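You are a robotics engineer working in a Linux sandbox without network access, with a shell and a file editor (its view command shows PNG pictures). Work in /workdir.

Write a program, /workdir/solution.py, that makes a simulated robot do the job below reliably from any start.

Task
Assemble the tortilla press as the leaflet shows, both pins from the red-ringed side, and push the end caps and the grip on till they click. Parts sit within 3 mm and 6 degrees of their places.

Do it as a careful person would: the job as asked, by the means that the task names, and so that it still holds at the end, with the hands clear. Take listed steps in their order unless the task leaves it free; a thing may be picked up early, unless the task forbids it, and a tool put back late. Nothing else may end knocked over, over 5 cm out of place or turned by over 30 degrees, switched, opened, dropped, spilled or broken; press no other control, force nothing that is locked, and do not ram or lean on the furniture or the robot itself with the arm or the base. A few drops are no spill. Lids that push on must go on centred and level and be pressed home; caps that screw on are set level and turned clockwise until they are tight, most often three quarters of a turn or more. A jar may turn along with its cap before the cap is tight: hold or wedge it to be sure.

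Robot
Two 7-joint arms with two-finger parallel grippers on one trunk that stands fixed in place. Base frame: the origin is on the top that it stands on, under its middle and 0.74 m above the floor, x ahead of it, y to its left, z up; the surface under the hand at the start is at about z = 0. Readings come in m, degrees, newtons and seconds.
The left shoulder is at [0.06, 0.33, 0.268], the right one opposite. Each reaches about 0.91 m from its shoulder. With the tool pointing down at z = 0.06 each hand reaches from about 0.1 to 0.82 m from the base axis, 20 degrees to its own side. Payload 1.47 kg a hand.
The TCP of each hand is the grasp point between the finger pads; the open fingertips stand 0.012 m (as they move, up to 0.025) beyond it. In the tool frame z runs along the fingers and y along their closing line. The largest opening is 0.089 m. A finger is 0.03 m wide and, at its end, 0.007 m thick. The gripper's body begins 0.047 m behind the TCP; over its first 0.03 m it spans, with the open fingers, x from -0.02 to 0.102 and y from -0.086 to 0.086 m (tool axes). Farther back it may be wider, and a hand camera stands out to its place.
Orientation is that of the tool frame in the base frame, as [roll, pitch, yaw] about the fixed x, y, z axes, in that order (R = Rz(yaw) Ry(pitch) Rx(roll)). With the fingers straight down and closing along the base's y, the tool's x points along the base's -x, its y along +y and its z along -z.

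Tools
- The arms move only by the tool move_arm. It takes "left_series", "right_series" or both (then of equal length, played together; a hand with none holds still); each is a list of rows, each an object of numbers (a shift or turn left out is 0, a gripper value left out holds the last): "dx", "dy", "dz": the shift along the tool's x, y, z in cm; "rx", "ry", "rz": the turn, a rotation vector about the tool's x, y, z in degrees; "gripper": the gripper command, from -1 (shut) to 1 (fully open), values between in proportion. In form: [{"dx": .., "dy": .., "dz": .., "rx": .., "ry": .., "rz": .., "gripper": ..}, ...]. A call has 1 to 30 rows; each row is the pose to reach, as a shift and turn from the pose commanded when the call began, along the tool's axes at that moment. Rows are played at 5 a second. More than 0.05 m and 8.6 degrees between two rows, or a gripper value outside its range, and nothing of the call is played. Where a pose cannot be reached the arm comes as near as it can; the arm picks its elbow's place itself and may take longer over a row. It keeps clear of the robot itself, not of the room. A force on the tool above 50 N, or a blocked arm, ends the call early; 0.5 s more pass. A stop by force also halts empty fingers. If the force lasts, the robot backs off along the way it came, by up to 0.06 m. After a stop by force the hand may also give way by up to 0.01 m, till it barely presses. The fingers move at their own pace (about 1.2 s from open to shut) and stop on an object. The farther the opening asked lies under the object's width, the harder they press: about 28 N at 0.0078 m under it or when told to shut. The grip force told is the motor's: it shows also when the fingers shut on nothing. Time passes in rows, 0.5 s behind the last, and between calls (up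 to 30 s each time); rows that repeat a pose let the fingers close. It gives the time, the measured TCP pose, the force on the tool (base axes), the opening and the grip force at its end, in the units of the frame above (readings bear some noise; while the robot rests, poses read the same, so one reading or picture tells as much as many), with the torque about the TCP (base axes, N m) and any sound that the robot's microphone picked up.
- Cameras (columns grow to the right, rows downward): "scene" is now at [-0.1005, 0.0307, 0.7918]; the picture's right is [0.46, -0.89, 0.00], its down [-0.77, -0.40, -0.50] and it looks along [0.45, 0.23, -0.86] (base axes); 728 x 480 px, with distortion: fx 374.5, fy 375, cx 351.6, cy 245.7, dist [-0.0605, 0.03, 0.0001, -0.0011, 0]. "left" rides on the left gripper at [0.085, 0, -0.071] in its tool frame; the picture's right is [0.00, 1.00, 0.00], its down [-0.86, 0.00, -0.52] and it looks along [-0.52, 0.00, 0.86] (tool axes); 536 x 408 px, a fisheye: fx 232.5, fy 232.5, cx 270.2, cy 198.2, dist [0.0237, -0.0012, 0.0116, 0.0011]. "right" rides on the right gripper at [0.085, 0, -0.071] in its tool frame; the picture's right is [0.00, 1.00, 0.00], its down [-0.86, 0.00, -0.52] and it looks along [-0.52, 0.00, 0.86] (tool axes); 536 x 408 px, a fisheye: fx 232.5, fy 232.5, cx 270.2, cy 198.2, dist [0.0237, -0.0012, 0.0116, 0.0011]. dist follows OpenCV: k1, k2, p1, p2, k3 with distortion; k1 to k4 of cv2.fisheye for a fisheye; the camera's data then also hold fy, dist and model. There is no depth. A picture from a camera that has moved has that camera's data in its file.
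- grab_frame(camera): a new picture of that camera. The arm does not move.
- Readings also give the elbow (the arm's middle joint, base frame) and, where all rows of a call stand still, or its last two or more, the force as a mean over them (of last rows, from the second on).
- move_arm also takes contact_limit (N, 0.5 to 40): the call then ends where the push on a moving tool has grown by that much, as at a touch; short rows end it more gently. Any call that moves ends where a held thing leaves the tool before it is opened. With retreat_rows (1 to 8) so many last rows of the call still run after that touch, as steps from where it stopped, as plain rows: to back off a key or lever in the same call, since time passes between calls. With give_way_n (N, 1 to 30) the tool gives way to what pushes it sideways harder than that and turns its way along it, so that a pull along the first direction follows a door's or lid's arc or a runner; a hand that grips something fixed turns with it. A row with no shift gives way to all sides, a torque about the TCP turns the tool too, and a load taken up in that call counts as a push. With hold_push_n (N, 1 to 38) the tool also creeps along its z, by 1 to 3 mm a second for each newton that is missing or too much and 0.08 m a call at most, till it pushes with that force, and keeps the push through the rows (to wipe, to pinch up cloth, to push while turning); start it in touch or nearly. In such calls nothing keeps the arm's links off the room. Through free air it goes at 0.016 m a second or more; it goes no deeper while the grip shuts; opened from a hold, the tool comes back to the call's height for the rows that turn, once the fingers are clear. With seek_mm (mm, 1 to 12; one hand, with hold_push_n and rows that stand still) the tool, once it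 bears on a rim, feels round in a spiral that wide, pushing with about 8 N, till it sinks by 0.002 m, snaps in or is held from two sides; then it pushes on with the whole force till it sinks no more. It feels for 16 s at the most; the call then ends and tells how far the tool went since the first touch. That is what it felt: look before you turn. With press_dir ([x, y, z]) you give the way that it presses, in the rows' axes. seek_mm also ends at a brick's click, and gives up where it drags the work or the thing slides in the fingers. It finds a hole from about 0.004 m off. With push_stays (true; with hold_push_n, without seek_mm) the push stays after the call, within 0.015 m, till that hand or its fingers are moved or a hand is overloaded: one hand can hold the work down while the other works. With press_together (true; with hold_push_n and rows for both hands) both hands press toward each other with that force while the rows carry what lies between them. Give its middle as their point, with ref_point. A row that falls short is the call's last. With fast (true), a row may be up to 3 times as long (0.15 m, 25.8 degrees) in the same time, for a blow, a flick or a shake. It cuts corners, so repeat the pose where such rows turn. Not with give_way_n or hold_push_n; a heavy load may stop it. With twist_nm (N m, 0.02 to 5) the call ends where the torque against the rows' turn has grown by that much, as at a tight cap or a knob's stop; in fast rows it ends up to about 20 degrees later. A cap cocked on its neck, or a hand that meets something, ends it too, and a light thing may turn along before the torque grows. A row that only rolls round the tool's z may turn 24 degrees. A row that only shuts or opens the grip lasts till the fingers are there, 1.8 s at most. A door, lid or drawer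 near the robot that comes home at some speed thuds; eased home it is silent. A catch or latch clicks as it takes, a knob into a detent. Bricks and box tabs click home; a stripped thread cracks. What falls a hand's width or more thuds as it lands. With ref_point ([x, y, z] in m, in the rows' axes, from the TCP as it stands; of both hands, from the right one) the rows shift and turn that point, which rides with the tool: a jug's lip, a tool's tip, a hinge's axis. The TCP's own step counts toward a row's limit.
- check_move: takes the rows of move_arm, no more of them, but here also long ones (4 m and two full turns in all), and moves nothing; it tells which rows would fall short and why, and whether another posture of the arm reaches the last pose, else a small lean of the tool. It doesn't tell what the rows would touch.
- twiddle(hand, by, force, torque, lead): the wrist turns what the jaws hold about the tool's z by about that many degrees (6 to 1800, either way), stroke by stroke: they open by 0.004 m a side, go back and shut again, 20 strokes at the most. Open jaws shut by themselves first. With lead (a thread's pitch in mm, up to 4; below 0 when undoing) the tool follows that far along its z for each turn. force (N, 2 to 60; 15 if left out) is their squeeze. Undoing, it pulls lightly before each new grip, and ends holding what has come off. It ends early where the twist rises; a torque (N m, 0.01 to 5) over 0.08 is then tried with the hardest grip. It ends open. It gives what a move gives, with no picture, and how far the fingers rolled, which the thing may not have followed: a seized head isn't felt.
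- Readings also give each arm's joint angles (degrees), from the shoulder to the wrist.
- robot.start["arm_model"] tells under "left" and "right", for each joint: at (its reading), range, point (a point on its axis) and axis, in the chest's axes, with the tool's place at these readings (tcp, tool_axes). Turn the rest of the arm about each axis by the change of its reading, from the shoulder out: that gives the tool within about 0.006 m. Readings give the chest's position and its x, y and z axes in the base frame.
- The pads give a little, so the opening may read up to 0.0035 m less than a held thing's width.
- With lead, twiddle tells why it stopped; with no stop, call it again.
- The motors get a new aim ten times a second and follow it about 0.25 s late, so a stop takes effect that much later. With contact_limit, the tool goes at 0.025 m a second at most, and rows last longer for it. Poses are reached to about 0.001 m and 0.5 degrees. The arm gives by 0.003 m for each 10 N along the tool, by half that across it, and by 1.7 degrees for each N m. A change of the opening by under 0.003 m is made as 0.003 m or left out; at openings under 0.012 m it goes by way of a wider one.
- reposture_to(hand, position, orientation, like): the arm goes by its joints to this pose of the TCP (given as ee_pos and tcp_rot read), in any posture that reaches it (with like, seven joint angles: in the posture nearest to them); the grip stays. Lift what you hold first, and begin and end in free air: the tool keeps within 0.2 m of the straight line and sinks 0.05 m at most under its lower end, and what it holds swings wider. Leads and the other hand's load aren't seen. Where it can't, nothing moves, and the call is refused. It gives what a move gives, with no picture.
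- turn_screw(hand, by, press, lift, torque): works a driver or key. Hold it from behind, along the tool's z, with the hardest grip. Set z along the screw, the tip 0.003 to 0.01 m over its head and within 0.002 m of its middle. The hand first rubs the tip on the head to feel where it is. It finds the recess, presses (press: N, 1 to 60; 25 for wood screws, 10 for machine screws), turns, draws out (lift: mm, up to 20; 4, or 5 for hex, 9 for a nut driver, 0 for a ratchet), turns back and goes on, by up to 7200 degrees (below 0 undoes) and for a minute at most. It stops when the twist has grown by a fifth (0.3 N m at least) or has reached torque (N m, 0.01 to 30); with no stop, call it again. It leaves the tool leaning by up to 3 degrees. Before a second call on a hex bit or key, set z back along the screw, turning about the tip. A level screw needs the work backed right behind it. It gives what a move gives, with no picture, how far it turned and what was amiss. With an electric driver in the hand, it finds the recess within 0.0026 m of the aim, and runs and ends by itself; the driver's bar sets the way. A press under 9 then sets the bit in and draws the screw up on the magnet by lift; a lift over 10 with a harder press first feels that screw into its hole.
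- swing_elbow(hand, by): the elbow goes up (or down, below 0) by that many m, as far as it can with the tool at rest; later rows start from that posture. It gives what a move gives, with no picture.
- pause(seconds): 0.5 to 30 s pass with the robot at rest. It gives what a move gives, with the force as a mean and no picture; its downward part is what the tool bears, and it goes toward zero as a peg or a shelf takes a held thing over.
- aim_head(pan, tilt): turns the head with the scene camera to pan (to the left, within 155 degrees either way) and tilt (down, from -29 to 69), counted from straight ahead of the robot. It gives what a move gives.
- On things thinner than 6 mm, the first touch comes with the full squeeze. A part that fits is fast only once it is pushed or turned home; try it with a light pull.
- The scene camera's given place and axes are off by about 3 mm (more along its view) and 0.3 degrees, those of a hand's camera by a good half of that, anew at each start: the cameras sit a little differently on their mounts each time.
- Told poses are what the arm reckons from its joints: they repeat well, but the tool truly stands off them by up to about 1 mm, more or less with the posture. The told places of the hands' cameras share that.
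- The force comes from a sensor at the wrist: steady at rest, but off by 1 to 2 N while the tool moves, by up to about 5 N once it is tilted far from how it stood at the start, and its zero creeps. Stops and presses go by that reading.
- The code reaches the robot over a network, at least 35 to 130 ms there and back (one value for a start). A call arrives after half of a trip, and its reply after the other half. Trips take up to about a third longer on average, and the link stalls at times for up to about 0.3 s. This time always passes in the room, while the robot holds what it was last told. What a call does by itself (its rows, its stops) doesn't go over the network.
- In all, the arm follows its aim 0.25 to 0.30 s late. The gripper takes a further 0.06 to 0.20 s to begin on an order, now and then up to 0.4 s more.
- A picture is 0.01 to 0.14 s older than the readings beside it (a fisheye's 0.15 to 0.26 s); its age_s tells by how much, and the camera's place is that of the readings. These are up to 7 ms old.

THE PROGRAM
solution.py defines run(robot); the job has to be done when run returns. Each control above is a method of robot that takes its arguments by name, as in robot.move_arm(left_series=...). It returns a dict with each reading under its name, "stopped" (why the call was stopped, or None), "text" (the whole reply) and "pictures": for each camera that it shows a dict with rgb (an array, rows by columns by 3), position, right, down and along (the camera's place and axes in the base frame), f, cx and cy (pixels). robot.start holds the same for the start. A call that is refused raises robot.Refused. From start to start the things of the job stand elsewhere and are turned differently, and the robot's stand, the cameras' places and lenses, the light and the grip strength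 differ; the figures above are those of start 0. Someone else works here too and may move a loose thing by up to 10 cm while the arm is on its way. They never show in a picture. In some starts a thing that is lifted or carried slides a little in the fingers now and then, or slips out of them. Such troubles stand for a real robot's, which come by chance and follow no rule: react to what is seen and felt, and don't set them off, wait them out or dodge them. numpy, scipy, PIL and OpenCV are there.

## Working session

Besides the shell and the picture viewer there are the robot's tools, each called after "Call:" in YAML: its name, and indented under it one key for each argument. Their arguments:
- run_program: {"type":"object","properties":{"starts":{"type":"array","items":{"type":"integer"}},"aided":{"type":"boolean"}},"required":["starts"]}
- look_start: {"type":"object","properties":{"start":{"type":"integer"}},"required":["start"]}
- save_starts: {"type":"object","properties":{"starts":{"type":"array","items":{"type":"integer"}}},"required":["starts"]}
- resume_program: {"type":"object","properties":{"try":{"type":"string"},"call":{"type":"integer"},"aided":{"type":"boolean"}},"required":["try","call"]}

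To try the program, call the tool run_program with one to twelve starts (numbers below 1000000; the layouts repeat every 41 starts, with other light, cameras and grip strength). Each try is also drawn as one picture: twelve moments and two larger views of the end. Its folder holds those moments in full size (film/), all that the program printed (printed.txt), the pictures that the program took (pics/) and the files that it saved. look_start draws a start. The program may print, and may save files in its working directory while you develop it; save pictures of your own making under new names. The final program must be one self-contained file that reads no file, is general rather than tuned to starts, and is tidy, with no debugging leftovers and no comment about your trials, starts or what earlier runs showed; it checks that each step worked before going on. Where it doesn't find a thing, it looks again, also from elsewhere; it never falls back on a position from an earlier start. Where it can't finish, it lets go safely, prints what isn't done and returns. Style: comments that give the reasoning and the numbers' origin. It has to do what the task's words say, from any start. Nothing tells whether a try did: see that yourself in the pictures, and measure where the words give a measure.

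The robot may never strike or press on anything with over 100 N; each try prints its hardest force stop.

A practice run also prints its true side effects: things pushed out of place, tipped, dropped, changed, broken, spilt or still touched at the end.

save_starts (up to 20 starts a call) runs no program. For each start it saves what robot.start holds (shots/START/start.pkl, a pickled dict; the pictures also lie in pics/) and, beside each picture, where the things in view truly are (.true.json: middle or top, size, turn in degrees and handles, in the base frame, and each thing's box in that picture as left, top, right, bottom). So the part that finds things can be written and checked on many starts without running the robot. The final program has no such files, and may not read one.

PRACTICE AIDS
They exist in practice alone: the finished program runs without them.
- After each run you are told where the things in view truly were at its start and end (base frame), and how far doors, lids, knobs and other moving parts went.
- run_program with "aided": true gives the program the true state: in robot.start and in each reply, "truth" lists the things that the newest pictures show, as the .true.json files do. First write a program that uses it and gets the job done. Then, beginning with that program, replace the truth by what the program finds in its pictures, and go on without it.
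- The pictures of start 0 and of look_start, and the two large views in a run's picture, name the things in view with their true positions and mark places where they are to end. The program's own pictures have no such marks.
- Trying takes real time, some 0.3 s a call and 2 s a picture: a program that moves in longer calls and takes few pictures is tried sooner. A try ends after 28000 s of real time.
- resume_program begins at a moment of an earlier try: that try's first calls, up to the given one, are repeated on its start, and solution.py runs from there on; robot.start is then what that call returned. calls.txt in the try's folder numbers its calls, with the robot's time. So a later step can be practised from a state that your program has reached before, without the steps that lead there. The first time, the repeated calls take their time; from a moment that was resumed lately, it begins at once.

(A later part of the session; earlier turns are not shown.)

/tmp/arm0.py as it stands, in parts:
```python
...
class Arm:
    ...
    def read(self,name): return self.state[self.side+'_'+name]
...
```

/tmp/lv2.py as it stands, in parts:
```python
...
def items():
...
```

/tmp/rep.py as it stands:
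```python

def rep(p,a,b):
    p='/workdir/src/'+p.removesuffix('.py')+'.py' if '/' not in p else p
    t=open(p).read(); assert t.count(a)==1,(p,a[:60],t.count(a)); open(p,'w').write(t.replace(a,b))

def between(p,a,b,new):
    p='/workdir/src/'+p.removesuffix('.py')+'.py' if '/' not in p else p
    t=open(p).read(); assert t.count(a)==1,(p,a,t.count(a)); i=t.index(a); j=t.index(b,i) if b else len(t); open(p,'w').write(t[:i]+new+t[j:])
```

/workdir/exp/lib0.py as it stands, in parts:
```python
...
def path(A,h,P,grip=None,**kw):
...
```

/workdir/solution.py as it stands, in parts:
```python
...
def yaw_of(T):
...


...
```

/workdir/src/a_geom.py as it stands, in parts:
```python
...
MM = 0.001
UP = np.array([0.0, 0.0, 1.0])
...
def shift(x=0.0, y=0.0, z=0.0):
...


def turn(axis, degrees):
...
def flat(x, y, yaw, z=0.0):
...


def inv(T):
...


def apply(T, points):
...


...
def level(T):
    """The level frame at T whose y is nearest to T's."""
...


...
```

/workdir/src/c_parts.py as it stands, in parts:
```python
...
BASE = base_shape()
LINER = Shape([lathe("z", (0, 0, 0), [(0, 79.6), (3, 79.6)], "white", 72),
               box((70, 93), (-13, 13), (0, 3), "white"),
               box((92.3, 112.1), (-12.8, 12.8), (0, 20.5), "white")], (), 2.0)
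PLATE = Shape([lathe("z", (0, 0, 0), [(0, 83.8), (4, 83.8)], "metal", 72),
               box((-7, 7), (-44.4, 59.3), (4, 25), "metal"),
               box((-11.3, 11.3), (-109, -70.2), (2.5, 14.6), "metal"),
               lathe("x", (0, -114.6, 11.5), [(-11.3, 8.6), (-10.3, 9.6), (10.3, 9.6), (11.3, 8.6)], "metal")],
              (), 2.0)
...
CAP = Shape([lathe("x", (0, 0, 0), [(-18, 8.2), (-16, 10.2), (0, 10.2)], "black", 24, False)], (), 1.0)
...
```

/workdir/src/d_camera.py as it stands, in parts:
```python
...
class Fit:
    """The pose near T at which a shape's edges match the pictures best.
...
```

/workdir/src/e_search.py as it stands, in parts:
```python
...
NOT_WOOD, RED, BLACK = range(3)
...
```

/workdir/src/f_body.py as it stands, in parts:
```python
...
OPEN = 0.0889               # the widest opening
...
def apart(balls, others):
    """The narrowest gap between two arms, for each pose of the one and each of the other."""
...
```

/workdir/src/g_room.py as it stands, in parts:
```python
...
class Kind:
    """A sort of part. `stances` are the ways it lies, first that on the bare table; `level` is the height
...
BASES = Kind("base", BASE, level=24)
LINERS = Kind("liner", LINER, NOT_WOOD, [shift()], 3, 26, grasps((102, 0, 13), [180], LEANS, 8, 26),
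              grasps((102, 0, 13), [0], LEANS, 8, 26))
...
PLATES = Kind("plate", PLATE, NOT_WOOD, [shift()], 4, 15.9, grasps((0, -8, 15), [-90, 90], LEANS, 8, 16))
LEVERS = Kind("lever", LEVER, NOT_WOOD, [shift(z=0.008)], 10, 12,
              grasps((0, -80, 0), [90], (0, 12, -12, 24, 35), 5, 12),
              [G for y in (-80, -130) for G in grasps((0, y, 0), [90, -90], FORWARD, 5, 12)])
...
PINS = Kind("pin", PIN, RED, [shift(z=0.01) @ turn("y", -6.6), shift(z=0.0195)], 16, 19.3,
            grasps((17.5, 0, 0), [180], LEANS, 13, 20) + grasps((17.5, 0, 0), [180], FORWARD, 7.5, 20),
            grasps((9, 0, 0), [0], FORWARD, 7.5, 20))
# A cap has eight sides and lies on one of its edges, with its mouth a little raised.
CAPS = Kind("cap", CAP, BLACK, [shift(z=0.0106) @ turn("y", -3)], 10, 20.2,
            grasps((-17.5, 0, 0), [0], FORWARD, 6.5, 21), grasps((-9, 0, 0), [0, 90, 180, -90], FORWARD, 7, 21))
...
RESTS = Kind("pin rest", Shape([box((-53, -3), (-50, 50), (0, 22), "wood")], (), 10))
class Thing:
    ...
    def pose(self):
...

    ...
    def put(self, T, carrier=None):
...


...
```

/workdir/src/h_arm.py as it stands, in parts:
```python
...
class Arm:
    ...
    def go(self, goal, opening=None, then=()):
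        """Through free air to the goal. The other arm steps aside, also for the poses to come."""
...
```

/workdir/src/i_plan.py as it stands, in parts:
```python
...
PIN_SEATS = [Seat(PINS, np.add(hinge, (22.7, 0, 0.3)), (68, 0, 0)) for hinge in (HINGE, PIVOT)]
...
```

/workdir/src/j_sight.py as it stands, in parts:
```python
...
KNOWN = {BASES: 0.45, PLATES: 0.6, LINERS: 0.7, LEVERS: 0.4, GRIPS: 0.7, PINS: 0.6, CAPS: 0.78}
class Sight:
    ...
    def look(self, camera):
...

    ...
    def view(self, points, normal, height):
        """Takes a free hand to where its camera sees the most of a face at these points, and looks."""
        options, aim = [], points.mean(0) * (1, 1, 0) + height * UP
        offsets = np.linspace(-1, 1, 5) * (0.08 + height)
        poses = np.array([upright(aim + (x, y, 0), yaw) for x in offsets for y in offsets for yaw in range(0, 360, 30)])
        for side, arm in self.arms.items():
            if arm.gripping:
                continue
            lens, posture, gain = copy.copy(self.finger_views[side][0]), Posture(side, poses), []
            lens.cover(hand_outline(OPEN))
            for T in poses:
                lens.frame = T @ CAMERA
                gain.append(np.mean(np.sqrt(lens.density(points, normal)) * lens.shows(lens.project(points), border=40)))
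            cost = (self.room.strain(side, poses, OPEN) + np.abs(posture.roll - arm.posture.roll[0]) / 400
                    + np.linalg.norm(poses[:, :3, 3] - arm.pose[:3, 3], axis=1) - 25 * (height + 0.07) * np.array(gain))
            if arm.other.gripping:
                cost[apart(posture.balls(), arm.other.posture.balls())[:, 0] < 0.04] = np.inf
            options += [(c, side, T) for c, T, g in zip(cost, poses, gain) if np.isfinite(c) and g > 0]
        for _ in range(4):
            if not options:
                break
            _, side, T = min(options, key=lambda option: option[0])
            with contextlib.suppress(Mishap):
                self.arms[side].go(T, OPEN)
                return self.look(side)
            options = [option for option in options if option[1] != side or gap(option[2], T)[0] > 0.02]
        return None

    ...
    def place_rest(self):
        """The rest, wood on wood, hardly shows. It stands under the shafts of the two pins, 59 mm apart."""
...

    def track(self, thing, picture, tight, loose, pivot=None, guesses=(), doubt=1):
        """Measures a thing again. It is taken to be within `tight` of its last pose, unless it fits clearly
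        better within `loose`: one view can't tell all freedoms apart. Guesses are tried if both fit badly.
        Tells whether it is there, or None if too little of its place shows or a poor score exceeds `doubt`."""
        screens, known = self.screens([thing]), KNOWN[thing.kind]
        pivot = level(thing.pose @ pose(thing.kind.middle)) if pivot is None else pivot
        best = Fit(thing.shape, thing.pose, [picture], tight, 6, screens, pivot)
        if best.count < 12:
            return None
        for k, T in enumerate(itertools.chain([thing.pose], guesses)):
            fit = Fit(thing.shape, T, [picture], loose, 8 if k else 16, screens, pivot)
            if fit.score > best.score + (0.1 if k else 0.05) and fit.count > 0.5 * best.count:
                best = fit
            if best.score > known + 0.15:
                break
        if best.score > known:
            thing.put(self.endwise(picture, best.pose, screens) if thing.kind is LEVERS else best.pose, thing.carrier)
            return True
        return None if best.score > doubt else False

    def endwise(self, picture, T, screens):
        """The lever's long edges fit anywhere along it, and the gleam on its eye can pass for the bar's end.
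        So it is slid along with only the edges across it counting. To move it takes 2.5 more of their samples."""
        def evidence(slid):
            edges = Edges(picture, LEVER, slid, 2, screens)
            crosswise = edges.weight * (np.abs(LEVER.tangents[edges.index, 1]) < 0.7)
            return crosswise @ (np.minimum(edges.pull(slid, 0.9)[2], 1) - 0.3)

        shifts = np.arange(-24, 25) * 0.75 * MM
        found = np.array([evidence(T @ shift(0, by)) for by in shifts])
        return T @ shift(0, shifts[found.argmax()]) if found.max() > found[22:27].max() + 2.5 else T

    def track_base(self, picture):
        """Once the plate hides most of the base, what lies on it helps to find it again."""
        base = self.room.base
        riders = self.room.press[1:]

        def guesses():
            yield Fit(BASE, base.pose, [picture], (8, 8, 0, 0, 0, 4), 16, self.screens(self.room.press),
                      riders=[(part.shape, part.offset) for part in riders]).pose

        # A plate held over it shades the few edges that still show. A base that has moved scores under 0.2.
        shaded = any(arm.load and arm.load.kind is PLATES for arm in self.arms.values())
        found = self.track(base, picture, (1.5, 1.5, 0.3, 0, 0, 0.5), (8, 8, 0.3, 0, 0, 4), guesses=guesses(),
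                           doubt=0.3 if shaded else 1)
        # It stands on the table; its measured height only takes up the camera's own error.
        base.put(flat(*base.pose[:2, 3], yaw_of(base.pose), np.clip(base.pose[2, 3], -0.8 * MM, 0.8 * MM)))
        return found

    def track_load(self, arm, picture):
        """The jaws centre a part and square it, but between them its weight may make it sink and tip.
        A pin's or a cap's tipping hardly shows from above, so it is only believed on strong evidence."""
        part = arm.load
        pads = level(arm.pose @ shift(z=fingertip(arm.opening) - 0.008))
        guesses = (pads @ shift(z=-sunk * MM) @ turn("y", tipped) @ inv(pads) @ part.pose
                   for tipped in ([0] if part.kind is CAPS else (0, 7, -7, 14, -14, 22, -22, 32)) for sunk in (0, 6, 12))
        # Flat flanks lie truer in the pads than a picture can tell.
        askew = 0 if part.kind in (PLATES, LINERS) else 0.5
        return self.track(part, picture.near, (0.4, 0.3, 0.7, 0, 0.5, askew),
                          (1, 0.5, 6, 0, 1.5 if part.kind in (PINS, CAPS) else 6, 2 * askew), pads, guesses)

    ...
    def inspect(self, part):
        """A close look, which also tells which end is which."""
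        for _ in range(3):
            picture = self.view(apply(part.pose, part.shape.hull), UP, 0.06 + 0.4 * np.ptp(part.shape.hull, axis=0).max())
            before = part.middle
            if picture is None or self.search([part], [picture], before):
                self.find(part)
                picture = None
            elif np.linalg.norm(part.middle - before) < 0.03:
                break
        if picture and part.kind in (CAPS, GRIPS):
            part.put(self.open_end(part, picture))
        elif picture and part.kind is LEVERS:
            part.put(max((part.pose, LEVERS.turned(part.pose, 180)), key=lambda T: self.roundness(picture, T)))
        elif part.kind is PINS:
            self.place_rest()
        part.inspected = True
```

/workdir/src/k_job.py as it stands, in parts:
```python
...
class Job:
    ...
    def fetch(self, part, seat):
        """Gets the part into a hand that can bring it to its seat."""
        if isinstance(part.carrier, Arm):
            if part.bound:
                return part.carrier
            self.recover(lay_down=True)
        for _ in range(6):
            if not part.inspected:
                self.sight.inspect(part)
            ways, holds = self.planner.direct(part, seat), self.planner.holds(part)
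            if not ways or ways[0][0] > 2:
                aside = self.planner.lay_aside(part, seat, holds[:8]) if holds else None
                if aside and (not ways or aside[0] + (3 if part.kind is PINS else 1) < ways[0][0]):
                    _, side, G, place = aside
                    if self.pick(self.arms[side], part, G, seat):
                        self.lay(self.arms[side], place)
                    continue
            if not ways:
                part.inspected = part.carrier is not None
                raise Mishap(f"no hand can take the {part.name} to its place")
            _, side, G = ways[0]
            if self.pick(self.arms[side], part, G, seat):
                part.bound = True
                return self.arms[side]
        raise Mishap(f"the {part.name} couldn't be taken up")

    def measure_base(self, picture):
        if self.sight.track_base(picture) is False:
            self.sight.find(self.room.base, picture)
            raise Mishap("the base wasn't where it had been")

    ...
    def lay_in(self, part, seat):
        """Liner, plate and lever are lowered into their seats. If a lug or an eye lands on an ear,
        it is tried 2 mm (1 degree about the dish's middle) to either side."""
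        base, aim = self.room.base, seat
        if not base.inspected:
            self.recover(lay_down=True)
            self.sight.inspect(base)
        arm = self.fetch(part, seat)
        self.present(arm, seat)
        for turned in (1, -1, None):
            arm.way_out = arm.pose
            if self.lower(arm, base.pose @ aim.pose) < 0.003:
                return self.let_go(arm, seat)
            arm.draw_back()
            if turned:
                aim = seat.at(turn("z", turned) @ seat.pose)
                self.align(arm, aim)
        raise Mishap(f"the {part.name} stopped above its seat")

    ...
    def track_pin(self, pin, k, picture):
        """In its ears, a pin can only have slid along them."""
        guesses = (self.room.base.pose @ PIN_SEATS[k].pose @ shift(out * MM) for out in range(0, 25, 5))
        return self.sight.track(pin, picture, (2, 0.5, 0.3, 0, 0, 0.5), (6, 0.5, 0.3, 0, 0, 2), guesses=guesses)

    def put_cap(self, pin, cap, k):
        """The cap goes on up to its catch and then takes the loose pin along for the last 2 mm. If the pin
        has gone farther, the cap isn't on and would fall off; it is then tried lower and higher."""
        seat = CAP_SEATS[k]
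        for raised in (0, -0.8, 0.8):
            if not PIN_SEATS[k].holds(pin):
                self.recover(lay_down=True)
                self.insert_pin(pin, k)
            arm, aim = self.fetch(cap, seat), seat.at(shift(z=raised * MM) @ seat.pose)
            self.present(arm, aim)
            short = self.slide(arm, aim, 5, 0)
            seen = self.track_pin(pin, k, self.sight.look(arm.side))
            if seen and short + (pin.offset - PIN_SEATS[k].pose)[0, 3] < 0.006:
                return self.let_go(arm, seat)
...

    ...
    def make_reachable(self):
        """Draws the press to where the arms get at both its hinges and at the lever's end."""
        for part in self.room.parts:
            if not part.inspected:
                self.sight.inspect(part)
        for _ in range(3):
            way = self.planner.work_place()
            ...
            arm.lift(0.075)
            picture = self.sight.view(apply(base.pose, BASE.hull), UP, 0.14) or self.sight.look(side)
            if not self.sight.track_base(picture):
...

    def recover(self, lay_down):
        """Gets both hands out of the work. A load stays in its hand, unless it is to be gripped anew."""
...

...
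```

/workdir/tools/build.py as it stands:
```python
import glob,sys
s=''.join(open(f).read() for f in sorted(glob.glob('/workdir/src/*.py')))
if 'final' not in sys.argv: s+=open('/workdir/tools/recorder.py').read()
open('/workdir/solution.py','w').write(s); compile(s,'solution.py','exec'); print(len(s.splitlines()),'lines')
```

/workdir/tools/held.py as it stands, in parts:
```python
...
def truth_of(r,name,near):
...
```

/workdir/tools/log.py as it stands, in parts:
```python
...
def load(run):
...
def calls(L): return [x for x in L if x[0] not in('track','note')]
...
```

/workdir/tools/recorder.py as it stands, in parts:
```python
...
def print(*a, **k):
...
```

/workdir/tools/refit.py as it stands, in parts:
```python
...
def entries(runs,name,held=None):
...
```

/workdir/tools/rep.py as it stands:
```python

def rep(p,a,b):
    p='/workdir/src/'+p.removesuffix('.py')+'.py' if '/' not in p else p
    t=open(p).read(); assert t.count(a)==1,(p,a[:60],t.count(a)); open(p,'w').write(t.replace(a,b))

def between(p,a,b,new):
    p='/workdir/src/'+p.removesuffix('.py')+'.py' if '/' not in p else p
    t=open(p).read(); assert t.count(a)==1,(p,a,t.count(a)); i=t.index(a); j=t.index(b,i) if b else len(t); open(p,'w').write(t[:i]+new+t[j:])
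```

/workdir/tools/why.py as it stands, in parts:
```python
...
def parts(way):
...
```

```bash
cd /workdir && export OMP_NUM_THREADS=1 OPENBLAS_NUM_THREADS=1; cat > /tmp/b.py <<'E'
import sys; sys.path.insert(0,'/workdir/tools')
from refit import *
import collections
out=collections.defaultdict(list)
tight=(1.5,1.5,0.3,0,0,0.5)
class Fat:
    def __init__(s,shape,k): s.s,s.k=shape,k
    def hides(s,eye,p,skin): return s.s.hides(eye,p,skin=-s.k*MM)
for t,pic,scr in entries([int(a) for a in sys.argv[1:]],'base'):
    T=t['before']; e0=t['err'](T)
    if not t['ok'] or np.abs(e0[:2]).max()>2.1: continue
    scr=[s for s in scr if s[0] is not RESTS.shape]
    if not any(s is PLATE and np.linalg.norm((P-T)[:2,3])<0.01 and P[2,3]<0.035 for s,P in scr): continue
    piv=level(T@pose(BASES.middle))
    a=Fit(BASE,T,[pic],tight,6,scr,piv); b=Fit(BASE,T,[pic],tight,2,scr,piv)
    c=Fit(BASE,T,[pic],tight,6,[(Fat(s,2.5) if s is PLATE else s,P) for s,P in scr],piv)
    d=Fit(BASE,T,[pic],tight,4,scr,piv)
    res={'before':T,'A':a.pose,'stay':b.pose,'best':(a if a.score>b.score+0.02 else b).pose,'fat':c.pose,'r4':d.pose}
    for k,v in res.items(): out[k].append(t['err'](v))
    if np.abs(t['err'](a.pose)[:2]).max()>1.9: print(t['run'],t['n'],' '.join(f"{k}:{t['err'](v)[:2].round(1)}" for k,v in res.items()),'%.2f %.2f %.2f'%(a.score,b.score,c.score),int(a.count),int(c.count))
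for k,v in out.items(): v=np.array(v); print(k,len(v),v.mean(0).round(2),v.std(0).round(2),(np.abs(v[:,:2]).max(1)>1.9).sum())
E
python3 /tmp/b.py 20 21
```

```text
020:20 140 before:[-0.1  0. ] A:[-0.3 -2.6] stay:[0.9 0. ] best:[0.9 0. ] fat:[ 0.4 -0.1] r4:[0.9 0. ] 0.80 0.91 0.87 139 102
020:21 129 before:[-0. -0.] A:[ 0.3 -2.2] stay:[-0.1 -1.5] best:[-0.1 -1.5] fat:[ 0.5 -1.1] r4:[ 0.3 -2.2] 0.78 0.79 0.80 96 45
020:23 73 before:[ 1.2 -0.7] A:[0.  2.1] stay:[-0.6 -0.1] best:[0.  2.1] fat:[-0.2  0.7] r4:[0.  2.1] 0.84 0.80 0.83 206 120
020:27 102 before:[0.4 0.2] A:[0.4 3.7] stay:[0.5 0.1] best:[0.5 0.1] fat:[0.5 3.7] r4:[0.5 0.1] 0.74 0.79 0.71 229 186
021:29 118 before:[ 0.5 -1.5] A:[ 0.9 -2. ] stay:[ 0.9 -2. ] best:[ 0.9 -2. ] fat:[ 0.9 -2. ] r4:[ 0.8 -2. ] 0.79 0.78 0.80 193 177
021:29 123 before:[ 0.8 -2. ] A:[ 1.2 -2. ] stay:[ 1.2 -2. ] best:[ 1.2 -2. ] fat:[ 1.3 -2. ] r4:[ 1.2 -2. ] 0.77 0.77 0.78 236 214
021:29 177 before:[-0.8 -0.4] A:[ 0.5 -2. ] stay:[ 0.5 -2. ] best:[ 0.5 -2. ] fat:[ 0.5 -2. ] r4:[ 0.5 -2. ] 0.79 0.79 0.81 218 188
021:31 283 before:[ 0.6 -0.9] A:[ 2.4 -0. ] stay:[ 2.4 -0. ] best:[ 2.4 -0. ] fat:[ 2.4 -0. ] r4:[ 2.4 -0. ] 0.84 0.84 0.87 151 139
021:32 243 before:[ 1.1 -1.5] A:[ 1.9 -0.1] stay:[ 1.9 -0.1] best:[ 1.9 -0.1] fat:[ 1.9 -0.1] r4:[ 1.9 -0.1] 0.84 0.84 0.88 158 146
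021:35 110 before:[-0.7 -1.4] A:[-0.5 -2.1] stay:[-0.5 -2.1] best:[-0.5 -2.1] fat:[-0.4 -2.1] r4:[-0.5 -2.1] 0.83 0.84 0.84 185 176
021:36 43 before:[ 0.2 -0.1] A:[-0.1  3.2] stay:[ 0. -0.] best:[ 0. -0.] fat:[0.  3.2] r4:[ 0. -0.] 0.72 0.77 0.71 230 186
021:36 60 before:[ 0.1 -0. ] A:[0.  2.8] stay:[ 0.2 -0.2] best:[ 0.2 -0.2] fat:[ 0.3 -0.1] r4:[ 0.2 -0.2] 0.73 0.78 0.78 246 197
021:36 142 before:[0.2 0.6] A:[ 0.  -1.9] stay:[ 0.  -1.9] best:[ 0.  -1.9] fat:[ 0. -2.] r4:[ 0.  -1.9] 0.91 0.91 0.91 219 203
before 553 [ 0.14 -0.15 -0.49] [0.65 0.63 0.25] 7
A 553 [ 0.15 -0.17 -0.51] [0.67 0.68 0.26] 13
stay 553 [ 0.15 -0.18 -0.51] [0.66 0.61 0.26] 6
best 553 [ 0.15 -0.18 -0.51] [0.66 0.62 0.26] 7
fat 553 [ 0.16 -0.17 -0.51] [0.65 0.65 0.25] 9
r4 553 [ 0.15 -0.18 -0.51] [0.66 0.62 0.26] 9
```

```bash
cd /workdir && export OMP_NUM_THREADS=1 OPENBLAS_NUM_THREADS=1; cat > /tmp/c.py <<'E'
import sys; sys.path.insert(0,'/workdir/tools')
from held import *
for run in sys.argv[1:]:
    L=load(run); C=calls(L); print(run,[l for l in open(glob.glob(f'/workdir/runs/{int(run.split(":")[0]):03d}_start{run.split(":")[1]}')[0]+'/solution.py') if l.startswith('CAPS = ')][0][:90])
    for x in L:
        if x[0]=='track' and x[1]['name']=='cap':
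            t=x[1]; tr=truth_of(C[t['n']][2],'cap',t['after'][:3,3])
            print(' ',t['n'],'H' if t['held'] else ' ','est pitch %.1f'%Rotation.from_matrix(t['after'][:3,:3]).as_euler('xyz',True)[1],'yaw %.0f'%yaw_of(t['after']),tr and {k:v for k,v in tr.items() if k in('tilt','yaw','foot_top_z','size')}, tr and tr['centre'][2])
print(tr)
E
python3 /tmp/c.py 18:2 21:29 | cut -c1-250
```

```text
18:2 CAPS = Kind("cap", CAP, BLACK, [shift(z=0.01)], 10, 20.7, grasps((-17.5, 0, 0), [0], FORWA
  69   est pitch 0.0 yaw -59 {'size': [0.021, 0.021, 0.018], 'yaw': -59.0, 'tilt': 87, 'foot_top_z': [-0.001, 0.021]} 0.01
  76 H est pitch -0.0 yaw -89 {'size': [0.021, 0.021, 0.018], 'yaw': -126.0, 'tilt': 87, 'foot_top_z': [0.085, 0.108]} 0.096
  78 H est pitch -0.1 yaw -89 {'size': [0.021, 0.021, 0.018], 'yaw': -125.0, 'tilt': 87, 'foot_top_z': [0.028, 0.051]} 0.04
  84   est pitch 0.0 yaw -89 {'size': [0.021, 0.021, 0.018], 'yaw': -176.0, 'tilt': 90, 'foot_top_z': [0.027, 0.049]} 0.038
  86   est pitch 0.0 yaw -89 {'size': [0.021, 0.021, 0.018], 'yaw': -176.0, 'tilt': 90, 'foot_top_z': [0.027, 0.049]} 0.038
  140   est pitch 0.0 yaw -80 {'size': [0.021, 0.021, 0.018], 'yaw': -80.0, 'tilt': 87, 'foot_top_z': [-0.001, 0.021]} 0.01
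  146 H est pitch 0.1 yaw -89 {'size': [0.021, 0.021, 0.018], 'yaw': -123.0, 'tilt': 86, 'foot_top_z': [0.086, 0.109]} 0.097
  148 H est pitch -0.3 yaw -89 {'size': [0.021, 0.021, 0.018], 'yaw': -121.0, 'tilt': 87, 'foot_top_z': [0.05, 0.073]} 0.062
  154   est pitch 0.0 yaw -89 {'size': [0.021, 0.021, 0.018], 'yaw': -179.0, 'tilt': 90, 'foot_top_z': [0.05, 0.072]} 0.061
  156   est pitch 0.0 yaw -89 {'size': [0.021, 0.021, 0.018], 'yaw': -179.0, 'tilt': 90, 'foot_top_z': [0.05, 0.072]} 0.061
  197   est pitch 0.0 yaw -89 {'size': [0.021, 0.021, 0.018], 'yaw': -180.0, 'tilt': 90, 'foot_top_z': [0.027, 0.05]} 0.039
  197   est pitch 0.0 yaw -89 {'size': [0.021, 0.021, 0.018], 'yaw': -175.0, 'tilt': 90, 'foot_top_z': [0.051, 0.073]} 0.062
21:29 CAPS = Kind("cap", CAP, BLACK, [shift(z=0.0106) @ turn("y", -3)], 10, 20.2,

  84   est pitch -3.0 yaw -72 {'size': [0.021, 0.021, 0.018], 'yaw': -72.0, 'tilt': 87, 'foot_top_z': [-0.001, 0.021]} 0.01
  91 H est pitch -0.1 yaw -92 {'size': [0.021, 0.021, 0.018], 'yaw': -116.0, 'tilt': 84, 'foot_top_z': [0.083, 0.107]} 0.095
  93 H est pitch 0.2 yaw -92 {'size': [0.021, 0.021, 0.018], 'yaw': -117.0, 'tilt': 83, 'foot_top_z': [0.027, 0.051]} 0.039
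  99   est pitch 0.0 yaw -92 {'size': [0.021, 0.021, 0.018], 'yaw': 178.0, 'tilt': 90, 'foot_top_z': [0.027, 0.049]} 0.038
  101   est pitch 0.0 yaw -92 {'size': [0.021, 0.021, 0.018], 'yaw': 178.0, 'tilt': 90, 'foot_top_z': [0.027, 0.049]} 0.038
  141   est pitch -3.0 yaw -63 {'size': [0.021, 0.021, 0.018], 'yaw': -64.0, 'tilt': 87, 'foot_top_z': [-0.001, 0.021]} 0.01
  147 H est pitch 0.0 yaw -92 {'size': [0.021, 0.021, 0.018], 'yaw': -77.0, 'tilt': 83, 'foot_top_z': [0.084, 0.108]} 0.096
  149 H est pitch -0.4 yaw -92 {'size': [0.021, 0.021, 0.018], 'yaw': -73.0, 'tilt': 84, 'foot_top_z': [0.05, 0.074]} 0.062
  155   est pitch 0.0 yaw -92 {'size': [0.021, 0.021, 0.018], 'yaw': -2.0, 'tilt': 90, 'foot_top_z': [0.05, 0.072]} 0.061
  157   est pitch 0.0 yaw -92 {'size': [0.021, 0.021, 0.018], 'yaw': -2.0, 'tilt': 90, 'foot_top_z': [0.05, 0.072]} 0.061
{'name': 'end cap', 'centre': [0.509, -0.129, 0.061], 'size': [0.021, 0.021, 0.018], 'yaw': -2.0, 'tilt': 90, 'foot_top_z': [0.05, 0.072]}
```

```bash
cd /workdir && python3 - <<'E'
exec(open('/workdir/tools/rep.py').read())
rep('g_room','''# A cap has eight sides and lies on one of its edges, with its mouth a little raised.
CAPS = Kind("cap", CAP, BLACK, [shift(z=0.0106) @ turn("y", -3)], 10, 20.2,''','''# A cap lies with its mouth a little lowered.
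CAPS = Kind("cap", CAP, BLACK, [shift(z=0.0097) @ turn("y", 3)], 10, 20.2,''')
rep('k_job','for raised in (0, -0.8, 0.8):','for raised in (0, 0.8, -0.8):')
rep('k_job','it is then tried lower and higher','it is then tried higher and lower')
rep('j_sight','''        best = Fit(thing.shape, thing.pose, [picture], tight, 6, screens, pivot)
        if best.count < 12:
''','''        # Looking far for edges, a faint one may be taken over by a strong neighbour.
        near, far = (Fit(thing.shape, thing.pose, [picture], tight, reach, screens, pivot) for reach in (2, 6))
        best = far if far.score > near.score + 0.03 else near
        if best.count < 12:
''')
E
sed -n '/^#8[0-9] .*present/,/^#11[0-9].*recover/p' runs/021_start31/trace.txt | cut -c1-130 | head -60; sed -n 66,112p runs/021_start31/trace.txt | cut -c1-130
```

```text
#84 t=159.2 pick pin right lean 12 at (469.3 -658.1 19.5 | 0.0 0.0 -52.3)
   #86 track pin True 0.96/0.96 n=37 d=(-0.9 -0.3 0.0 | 0.0 0.0 0.2)
   #87 t=169.1 r lim=6 F=[-0.2, 0.3, 0.5] w=0.0331 
#90 t=172.8 present right
   #92 track pin held True 0.73/0.78/0.76/0.45/0.44 n=41 d=(0.1 -0.1 -0.4 | 0.0 -0.1 0.1)
   #92 track base True 0.54/0.79 n=55 d=(1.5 9.2 0.1 | 0.0 0.0 -2.8)
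   #93 t=181.2 r lim=5 F=[-0.3, 0.5, 0.1] w=0.0194 
   #94 track pin held True 0.65/0.72/0.72/0.42/0.43 n=42 d=(0.8 -0.3 -0.6 | -0.0 -0.4 0.4)
   #94 track base True 0.18/0.54/0.32/0.55 n=121 d=(1.7 -3.0 -0.1 | 0.0 0.0 -0.9)
   #95 t=183.7 r lim=5 F=[-0.1, 0.2, -0.1] w=0.0194 
   #96 track pin held True 0.73/0.75/0.74/0.44/0.45 n=43 d=(0.1 -0.0 -0.0 | -0.0 -0.0 0.1)
   #96 track base True 0.57/0.59/0.46/0.21 n=114 d=(0.9 0.8 -0.0 | 0.0 0.0 -0.2)
   #97 t=186.1 r lim=5 F=[-0.3, 0.4, 0.1] w=0.0194 
   #98 t=187.9 r lim=5 F=[-0.2, 0.4, 0.1] w=0.0194 TOUCH
   short by 53.3
   #99 t=189.5 r lim=10 F=[-0.3, 0.5, 0.0] w=0.0194 
   #100 track pin held True 0.73/0.75/0.75/0.41/0.44 n=44 d=(0.1 0.2 0.2 | 0.0 0.1 -0.3)
   #100 track base True 0.57/0.61/0.39/0.18 n=107 d=(-0.3 0.3 -0.0 | 0.0 0.0 0.5)
   #101 t=191.9 r lim=5 F=[-0.3, 0.3, 0.0] w=0.0194 
   #102 track pin held True 0.74/0.74/0.74/0.43/0.46 n=44 d=(0.1 0.1 -0.0 | 0.0 0.0 -0.1)
   #102 track base True 0.62/0.65 n=85 d=(-0.3 0.3 -0.1 | 0.0 0.0 0.5)
   #103 t=194.1 r lim=5 F=[-0.3, 0.4, 0.0] w=0.0194 
   #104 t=196.1 r lim=5 F=[-0.5, 0.4, -0.1] w=0.0194 TOUCH
   short by 48.4
   #105 t=197.9 r lim=10 F=[-0.2, 0.4, 0.1] w=0.0194 
#105 t=197.9 recover 
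#106 t=199.5 lay right
   #108 track pin held True 0.84/0.85 n=48 d=(0.0 0.2 -0.1 | 0.0 -0.0 -0.4)
   #109 t=207.8 r lim=4 F=[0.0, 0.4, 0.6] w=0.0194 TOUCH
   lowered to -0.9
#111 t=210.3 recover 
#112 t=211.5 inspect base
   #114 search base(362.3 -141.0 0.0 | 0.0 0.0 -71.5)
#114 t=216.0 pick plate left lean 0 at (362.0 -142.3 27.3 | 0.0 0.0 -71.0)
   #116 track plate True 0.77/0.77 n=341 d=(-1.1 -2.8 0.0 | 0.0 0.0 0.4)
   #117 t=222.3 l lim=6 F=[0.2, 1.0, 2.5] w=0.0296 
   #120 t=226.7 l lim=8 F=[-0.1, 0.2, -4.7] w=0.016 
#121 t=228.1 present left
   #123 track plate held True 0.85/0.85 n=308 d=(-0.2 0.2 -1.0 | -0.3 0.0 0.0)
   #123 track base True 0.41/0.93 n=67 d=(-0.0 5.9 -0.0 | 0.0 0.0 0.9)
   #124 t=231.8 l lim=5 F=[-0.2, 0.1, -4.9] w=0.016 
   #125 track plate held True 0.84/0.84 n=308 d=(0.0 0.0 -0.2 | -0.0 0.0 -0.0)
   #125 track base True 0.91/0.91 n=145 d=(0.1 0.2 -0.1 | 0.0 0.0 0.1)
   #126 t=233.4 l lim=5 F=[-0.2, 0.1, -5.1] w=0.016 
   #127 t=236.5 l lim=7 F=[-0.1, 0.5, -2.7] w=0.016 TOUCH
   lowered to -0.6
   #130 track base True 0.88/0.88 n=274 d=(0.0 0.0 0.1 | 0.0 0.0 -0.0)
```

```bash
cd /workdir && export OMP_NUM_THREADS=1 OPENBLAS_NUM_THREADS=1; sed -n 56,65p runs/021_start31/trace.txt | cut -c1-130; cat > /tmp/b.py <<'E'
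import sys,time; sys.path.insert(0,'/workdir/tools')
from refit import *
import collections
out=collections.defaultdict(list); rng=np.random.default_rng(1)
tight,loose=(1.5,1.5,0.3,0,0,0.5),(8,8,0.3,0,0,4)
def track(T,pic,scr,riders,scr2,grid,good):
    piv=level(T@pose(BASES.middle))
    near,far=(Fit(BASE,T,[pic],tight,r,scr,piv) for r in(2,6)); best=far if far.score>near.score+0.03 else near
    def gs():
        yield Fit(BASE,T,[pic],(8,8,0,0,0,4),16,scr2,riders=riders).pose
        yield from (T@flat(x*MM,y*MM,a) for x,y,a in grid)
    for k,G in enumerate(itertools.chain([T],gs())):
        f=Fit(BASE,G,[pic],loose,(4 if k>1 else 8) if k else 16,scr,piv)
        if f.score>best.score+((0.1 if not grid else 0.05) if k else 0.05) and f.count>0.5*best.count: best=f
        if best.score>good: break
    return best
g1=[(x,y,0) for x in(-5,0,5) for y in (-5,0,5) if x or y]+[(0,0,2.5),(0,0,-2.5)]
n=0
for t,pic,scr in entries([int(a) for a in sys.argv[1:]],'base'):
    T=t['after']; e0=t['err'](T)
    if not t['ok'] or np.abs(e0[:2]).max()>1.6: continue
    scr=[s for s in scr if s[0] is not RESTS.shape]
    on=[(s,P) for s,P in scr if s in (PLATE,LINER) and np.linalg.norm((P-T)[:2,3])<0.01 and P[2,3]<0.035]
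    n+=1
    if len(on)<2 or n%3: continue
    D=flat(*rng.uniform(-6,6,2)*MM,rng.uniform(-3,3)); W=T@D@inv(T)
    riders=[(s,inv(T)@P) for s,P in on]; scr2=[x for x in scr if not any(x[0] is s for s,_ in on)]; s3=scr2+[(s,W@P) for s,P in on]
    row=[]
    for name,grid,good in(('now',[],0.6),('.75',[],0.75),('grid',g1,0.75)):
        t0=time.time(); f=track(T@D,pic,s3,riders,scr2,grid,good); e=np.abs(apply(inv(T)@f.pose,[(0,.115,0),(0,-.115,0)])-[(0,.115,0),(0,-.115,0)]).max()*1000
        out[name].append((e,f.score,time.time()-t0)); row.append('%.1f %.2f'%(e,f.score))
    if max(out[k][-1][0] for k in out)>2.5: print(t['run'],t['n'],'%.2f'%max(t['scores']),int(f.count),' | '.join(row))
for k,v in out.items(): v=np.array(v); print(k,len(v),(v[:,0]>1.5).sum(),(v[:,0]>2.5).sum(),v[:,2].mean().round(2))
E
python3 /tmp/b.py 20 21 | tail -50
```

```text
   hole -0.015997887
   hole 0.7297394
   #73 track base True 0.67/0.66 n=193 d=(-0.1 1.8 -0.1 | 0.0 0.0 -0.1)
   #74 t=136.2 r lim=6 F=[-0.1, 0.2, 0.3] w=0.0619 
   #82 track base False 0.11/0.13/0.09/0.13 n=284 d=(0.0 0.0 0.0 | 0.0 0.0 0.0)
#82 t=156.5 find base
   #82 search base MISSING
   #84 search base(362.6 -142.8 0.0 | 0.0 0.0 -69.2)
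   #84 track plate True 0.75/0.57 n=307 d=(0.4 0.1 0.0 | 0.0 0.0 0.5)
   seated plate True (1.1 -0.7 -0.7 | 0.0 0.0 0.5)
020:18 291 0.89 145 5.5 0.61 | 5.5 0.61 | 5.5 0.61
020:23 243 0.86 252 5.5 0.70 | 0.1 0.81 | 0.1 0.81
020:25 172 0.81 105 6.6 0.18 | 6.6 0.18 | 0.2 0.82
020:25 246 0.88 146 4.7 0.75 | 4.7 0.75 | 4.7 0.75
020:25 302 0.86 94 9.1 0.50 | 9.1 0.50 | 9.1 0.50
020:27 160 0.94 96 8.4 0.67 | 8.4 0.67 | 8.4 0.67
020:27 236 0.85 90 9.4 0.08 | 9.4 0.08 | 9.2 0.13
020:28 180 0.86 220 14.0 0.53 | 14.0 0.53 | 0.2 0.86
020:28 192 0.62 159 13.9 0.47 | 13.9 0.47 | 6.1 0.54
021:30 166 0.88 86 4.7 0.65 | 0.4 0.89 | 0.4 0.89
021:30 287 0.87 69 5.9 0.18 | 5.9 0.18 | 0.4 0.81
021:31 214 0.83 173 5.7 0.55 | 5.7 0.55 | 0.1 0.83
021:31 243 0.83 152 6.2 0.63 | 0.0 0.77 | 0.0 0.77
021:34 154 0.84 232 4.7 0.62 | 0.1 0.77 | 0.1 0.77
021:34 289 0.84 151 4.6 0.75 | 4.6 0.75 | 4.6 0.75
021:35 142 0.80 167 13.6 0.43 | 13.6 0.43 | 0.2 0.68
021:36 236 0.88 113 9.9 0.57 | 9.9 0.57 | 9.9 0.57
021:40 169 0.81 146 3.9 0.66 | 3.9 0.66 | 0.3 0.73
021:40 320 0.85 126 6.4 0.62 | 0.2 0.80 | 0.2 0.80
021:40 358 0.86 136 4.5 0.77 | 4.5 0.77 | 4.5 0.77
now 183 25 20 0.21
.75 183 19 15 0.27
grid 183 13 9 0.38
```

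```bash
cd /workdir && export OMP_NUM_THREADS=1 OPENBLAS_NUM_THREADS=1; cat > /tmp/b.py <<'E'
import sys,time; sys.path.insert(0,'/workdir/tools')
from refit import *
import collections
out=collections.defaultdict(list); rng=np.random.default_rng(1)
tight,loose=(1.5,1.5,0.3,0,0,0.5),(8,8,0.3,0,0,4)
def track(T,pic,scr,riders,scr2,grid,good,reach,margin):
    piv=level(T@pose(BASES.middle))
    near,far=(Fit(BASE,T,[pic],tight,r,scr,piv) for r in(2,6)); best=far if far.score>near.score+0.03 else near
    def gs():
        yield Fit(BASE,T,[pic],(8,8,0,0,0,4),16,scr2,riders=riders).pose
        yield from (T@flat(x*MM,y*MM,a) for x,y,a in grid)
    for k,G in enumerate(itertools.chain([T],gs())):
        f=Fit(BASE,G,[pic],loose,reach if k else 16,scr,piv)
        if f.score>best.score+(margin if k else 0.05) and f.count>0.5*best.count: best=f
        if best.score>good: break
    return best
g1=[(x,y,0) for x in(-5,0,5) for y in (-5,0,5) if x or y]+[(0,0,2.5),(0,0,-2.5)]
g2=sorted([(x,y,a) for x in(-6,0,6) for y in (-6,0,6) for a in (0,2.5,-2.5)],key=np.linalg.norm)
n=0
for t,pic,scr in entries([int(a) for a in sys.argv[1:]],'base'):
    T=t['after']; e0=t['err'](T)
    if not t['ok'] or np.abs(e0[:2]).max()>1.6: continue
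    scr=[s for s in scr if s[0] is not RESTS.shape]
    on=[(s,P) for s,P in scr if s in (PLATE,LINER) and np.linalg.norm((P-T)[:2,3])<0.01 and P[2,3]<0.035]
    n+=1
    if len(on)<2 or n%3: continue
    D=flat(*rng.uniform(-7,7,2)*MM,rng.uniform(-3,3)); W=T@D@inv(T)
    riders=[(s,inv(T)@P) for s,P in on]; scr2=[x for x in scr if not any(x[0] is s for s,_ in on)]; s3=scr2+[(s,W@P) for s,P in on]
    P=np.array([(0,.115,0),(0,-.115,0)]); P=P[np.argmin(np.linalg.norm(apply(T,P)-pic.frame[:3,3],axis=1))]
    row=[]
    for name,*a in(('g1 8 .1',g1,0.8,8,0.1),('g2 8 .1',g2,0.8,8,0.1),('g2 4 .1',g2,0.8,4,0.1),('g2 4 .05',g2,0.8,4,0.05)):
        t0=time.time(); f=track(T@D,pic,s3,riders,scr2,*a); e=np.abs(apply(inv(T)@f.pose,P)-P).max()*1000
        out[name].append((e,f.score,time.time()-t0)); row.append('%.1f %.2f'%(e,f.score))
    if max(out[k][-1][0] for k in out)>2.5: print(t['run'],t['n'],'%.2f'%max(t['scores']),int(f.count),' | '.join(row))
for k,v in out.items(): v=np.array(v); print(k,len(v),(v[:,0]>1.5).sum(),(v[:,0]>2.5).sum(),v[:,2].mean().round(2))
E
timeout 570 python3 /tmp/b.py 20 21 | tail -50
```

```text
(no output)
```

```bash
cd /workdir && export OMP_NUM_THREADS=1 OPENBLAS_NUM_THREADS=1; cp -r src /tmp/src_b; (python3 -u /tmp/b.py 20 > /tmp/b20.txt 2>&1 &) ; timeout 560 python3 -u /tmp/b.py 21 > /tmp/b21.txt 2>&1; cat /tmp/b21.txt /tmp/b20.txt
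```

```text
021:31 260 0.81 145 6.2 0.37 | 0.0 0.74 | 0.1 0.73 | 0.1 0.73
021:34 198 0.92 195 5.3 0.67 | 5.3 0.67 | 5.3 0.67 | 0.1 0.75
021:36 77 0.81 225 3.5 0.72 | 3.5 0.72 | 3.5 0.72 | 0.1 0.79
021:36 239 0.76 242 10.2 0.65 | 10.2 0.65 | 0.3 0.76 | 0.1 0.74
021:40 188 0.87 213 9.5 0.48 | 0.3 0.64 | 0.6 0.62 | 0.6 0.62
021:40 212 0.90 138 13.4 0.64 | 0.1 0.92 | 0.1 0.92 | 0.1 0.92
g1 8 .1 87 6 6 0.6
g2 8 .1 87 3 3 1.1
g2 4 .1 87 2 2 0.91
g2 4 .05 87 0 0 0.89
020:18 291 0.89 146 5.5 0.61 | 0.1 0.72 | 5.5 0.61 | 5.5 0.61
020:25 246 0.88 147 4.7 0.74 | 4.7 0.74 | 4.7 0.74 | 4.7 0.74
020:25 302 0.86 66 11.2 0.54 | 0.5 0.78 | 4.0 0.68 | 4.0 0.68
020:27 160 0.94 117 8.4 0.67 | 8.4 0.67 | 8.4 0.67 | 0.1 0.75
020:27 236 0.85 31 12.2 0.16 | 12.2 0.16 | 12.2 0.16 | 0.1 0.89
```

```bash
cd /workdir && pkill -f /tmp/b.py; python3 - <<'E'
exec(open('/workdir/tools/rep.py').read())
between('j_sight','    def track(self, thing','    def endwise','''    def track(self, thing, picture, tight, loose, pivot=None, guesses=(), doubt=1):
        """Measures a thing again. It is taken to be within `tight` of its last pose, unless it fits clearly
        better within `loose`: one view can't tell all freedoms apart. Guesses (pose, reach, the gain that they
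        need) are tried if both fit badly, or if that pose was a rough one. Tells whether the thing is there,
        or None if too little of its place shows or a poor score exceeds `doubt`."""
        screens, known = self.screens([thing]), KNOWN[thing.kind]
        pivot = level(thing.pose @ pose(thing.kind.middle)) if pivot is None else pivot
        # Looking far for edges, a faint one may be taken over by a strong neighbour.
        near, far = (Fit(thing.shape, thing.pose, [picture], tight, reach, screens, pivot) for reach in (2, 6))
        best = far if far.score > near.score + 0.03 else near
        if best.count < 12:
            return None
        for T, reach, gain in itertools.chain([(thing.pose, 16, 0.05)], guesses):
            fit = Fit(thing.shape, T, [picture], loose, reach, screens, pivot)
            if fit.score > best.score + gain and fit.count > 0.5 * best.count:
                best = fit
            if best.score > known + 0.15 and thing.inspected:
                break
        if best.score > known:
            thing.put(self.endwise(picture, best.pose, screens) if thing.kind is LEVERS else best.pose, thing.carrier)
            return True
        return None if best.score > doubt else False

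''')
between('j_sight','        def guesses():\n','        # A plate held','''        def guesses():
            yield Fit(BASE, base.pose, [picture], (8, 8, 0, 0, 0, 4), 16, self.screens(self.room.press),
                      riders=[(part.shape, part.offset) for part in riders]).pose, 8, 0.05
            for x, y, yaw in itertools.product((0, -0.006, 0.006), (0, -0.006, 0.006), (0, -2.5, 2.5)):
                yield base.pose @ flat(x, y, yaw), 4, 0.05

''')
rep('j_sight','''        guesses = (pads @ shift(z=-sunk * MM) @ turn("y", tipped) @ inv(pads) @ part.pose
''','''        guesses = ((pads @ shift(z=-sunk * MM) @ turn("y", tipped) @ inv(pads) @ part.pose, 8, 0.1)
''')
rep('k_job','''(self.room.base.pose @ PIN_SEATS[k].pose @ shift(out * MM) for out in range(0, 25, 5))''','''((self.room.base.pose @ PIN_SEATS[k].pose @ shift(out * MM), 8, 0.1) for out in range(0, 25, 5))''')
rep('j_sight','''        elif part.kind is PINS:
            self.place_rest()
''','''        elif picture and part.kind is BASES:
            self.track_base(picture)
        elif part.kind is PINS:
            self.place_rest()
''')
rep('j_sight','''            if arm.gripping:
                continue
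            lens''','''            if arm.gripping and (arm.load is None or arm.load.kind in (LINERS, PLATES)):
                continue
            lens''')
rep('j_sight','''                self.arms[side].go(T, OPEN)
''','''                self.arms[side].go(T, None if self.arms[side].gripping else OPEN)
''')
rep('j_sight','''        """Takes a free hand to where its camera sees the most of a face at these points, and looks."""''','''        """Takes a hand that holds nothing large to where it sees the most of a face at these points, and looks."""''')
rep('j_sight','''            if arm.other.gripping:
                cost[apart''','''            if arm.other.gripping:
                cost += 2
                cost[apart''')
rep('k_job','''        if not base.inspected:
            self.recover(lay_down=True)
            self.sight.inspect(base)
''','')
rep('k_job','''        if isinstance(part.carrier, Arm):
            if part.bound:''','''        self.inspect_base()
        if isinstance(part.carrier, Arm):
            if part.bound:''')
rep('k_job','''    def measure_base(self, picture):''','''    def inspect_base(self):
        """After a search, the base's place is only roughly known. A disc in the hand would hide it."""
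        if not self.room.base.inspected:
            self.recover(lay_down=any(part.carrier in self.arms.values() for part in self.room.parts[:2]))
            self.sight.inspect(self.room.base)

    def measure_base(self, picture):''')
rep('k_job','''        base = self.room.base
        cost, side, G = min(''','''        base = self.room.base
        self.inspect_base()
        cost, side, G = min(''')
rep('k_job','''        for part in self.room.parts:
            if not part.inspected:
                self.sight.inspect(part)
''','''        for thing in [self.room.base] + self.room.parts:
            if not thing.inspected:
                self.sight.inspect(thing)
''')
between('k_job','            picture = self.sight.view(apply(base.pose, BASE.hull)','    def recover','''            base.inspected = False
            picture = self.sight.view(apply(base.pose, BASE.hull), UP, 0.14) or self.sight.look(side)
            base.inspected = bool(self.sight.track_base(picture))
            self.inspect_base()
            self.sight.track(self.room.parts[1], picture, (1.5, 1.5, 0, 0, 0, 1), (6, 6, 0, 0, 0, 3))

''')
E
python3 tools/build.py; sed -n 60,66p runs/021_start31/trace.txt;  python3 tools/log.py 21:31 74 82 | cut -c1-220
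```

```text
2096 lines
   #82 track base False 0.11/0.13/0.09/0.13 n=284 d=(0.0 0.0 0.0 | 0.0 0.0 0.0)
#82 t=156.5 find base
   #82 search base MISSING
   #84 search base(362.6 -142.8 0.0 | 0.0 0.0 -69.2)
   #84 track plate True 0.75/0.57 n=307 d=(0.4 0.1 0.0 | 0.0 0.0 0.5)
   seated plate True (1.1 -0.7 -0.7 | 0.0 0.0 0.5)
#84 t=159.2 pick pin right lean 12 at (469.3 -658.1 19.5 | 0.0 0.0 -52.3)
74 r 18 [0.1, -0.0, 7.54, 0.09, -0.22, -0.19] {'contact_limit': 6} -> [0.4544, -0.2584, 0.0356] [-179.8, 0.1, 0.6] w 0.0619 0.0 F [-0.1, 0.2, 0.3] 136.2   
75 r 1 [0.0, 0.0, 0.0, 0.0, 0.0, 0.0, -1.0] {} -> [0.4545, -0.2585, 0.0358] [-179.8, 0.1, 0.5] w 0.0448 25.7 F [-0.5, 0.4, 0.5] 138.1   
76 r 1 [0.0, 0.0, 0.0, 0.0, 0.0, 0.0] {} -> [0.4544, -0.2584, 0.0357] [-179.8, 0.1, 0.5] w 0.0448 25.2 F [-0.4, 0.7, 0.6] 138.9   
77 r 30 [-8.69, -25.04, -0.0, 0.0, 0.0, -75.42] {} -> [0.361, -0.014, 0.0327] [-179.7, 1.0, 76.1] w 0.0448 25.9 F [-1.7, -8.7, 0.8] 145.5   
78 r 26 [-5.55, 14.71, 0.0, 0.0, -0.0, 75.42] {} -> [0.4951, -0.0982, 0.0336] [-179.9, -0.3, 1.9] w 0.0475 25.8 F [3.8, -1.0, -1.4] 151.3   
79 r 1 [0.0, 0.0, 0.0, 0.0, 0.0, 0.0, 0.39] {} -> [0.4956, -0.0984, 0.0338] [-179.7, -0.3, 1.7] w 0.0619 0.1 F [-0.2, 0.3, 0.5] 153.0   
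80 r 5 [0.0, 0.0, -7.5, 0.0, 0.0, 0.0] {} -> [0.4939, -0.0983, 0.1116] [179.9, 0.0, 0.7] w 0.0619 0.1 F [-0.2, 0.3, 0.4] 154.6   
81 r 6 [-10.3, 0.2, -2.92, -0.0, -0.0, 30.4, 1.0] {} -> [0.3907, -0.1015, 0.14] [-179.8, 0.1, -29.7] w 0.0889 0.1 F [-0.1, 0.2, 0.4] 156.5   
82 grab_frame {'camera': 'right'}
```

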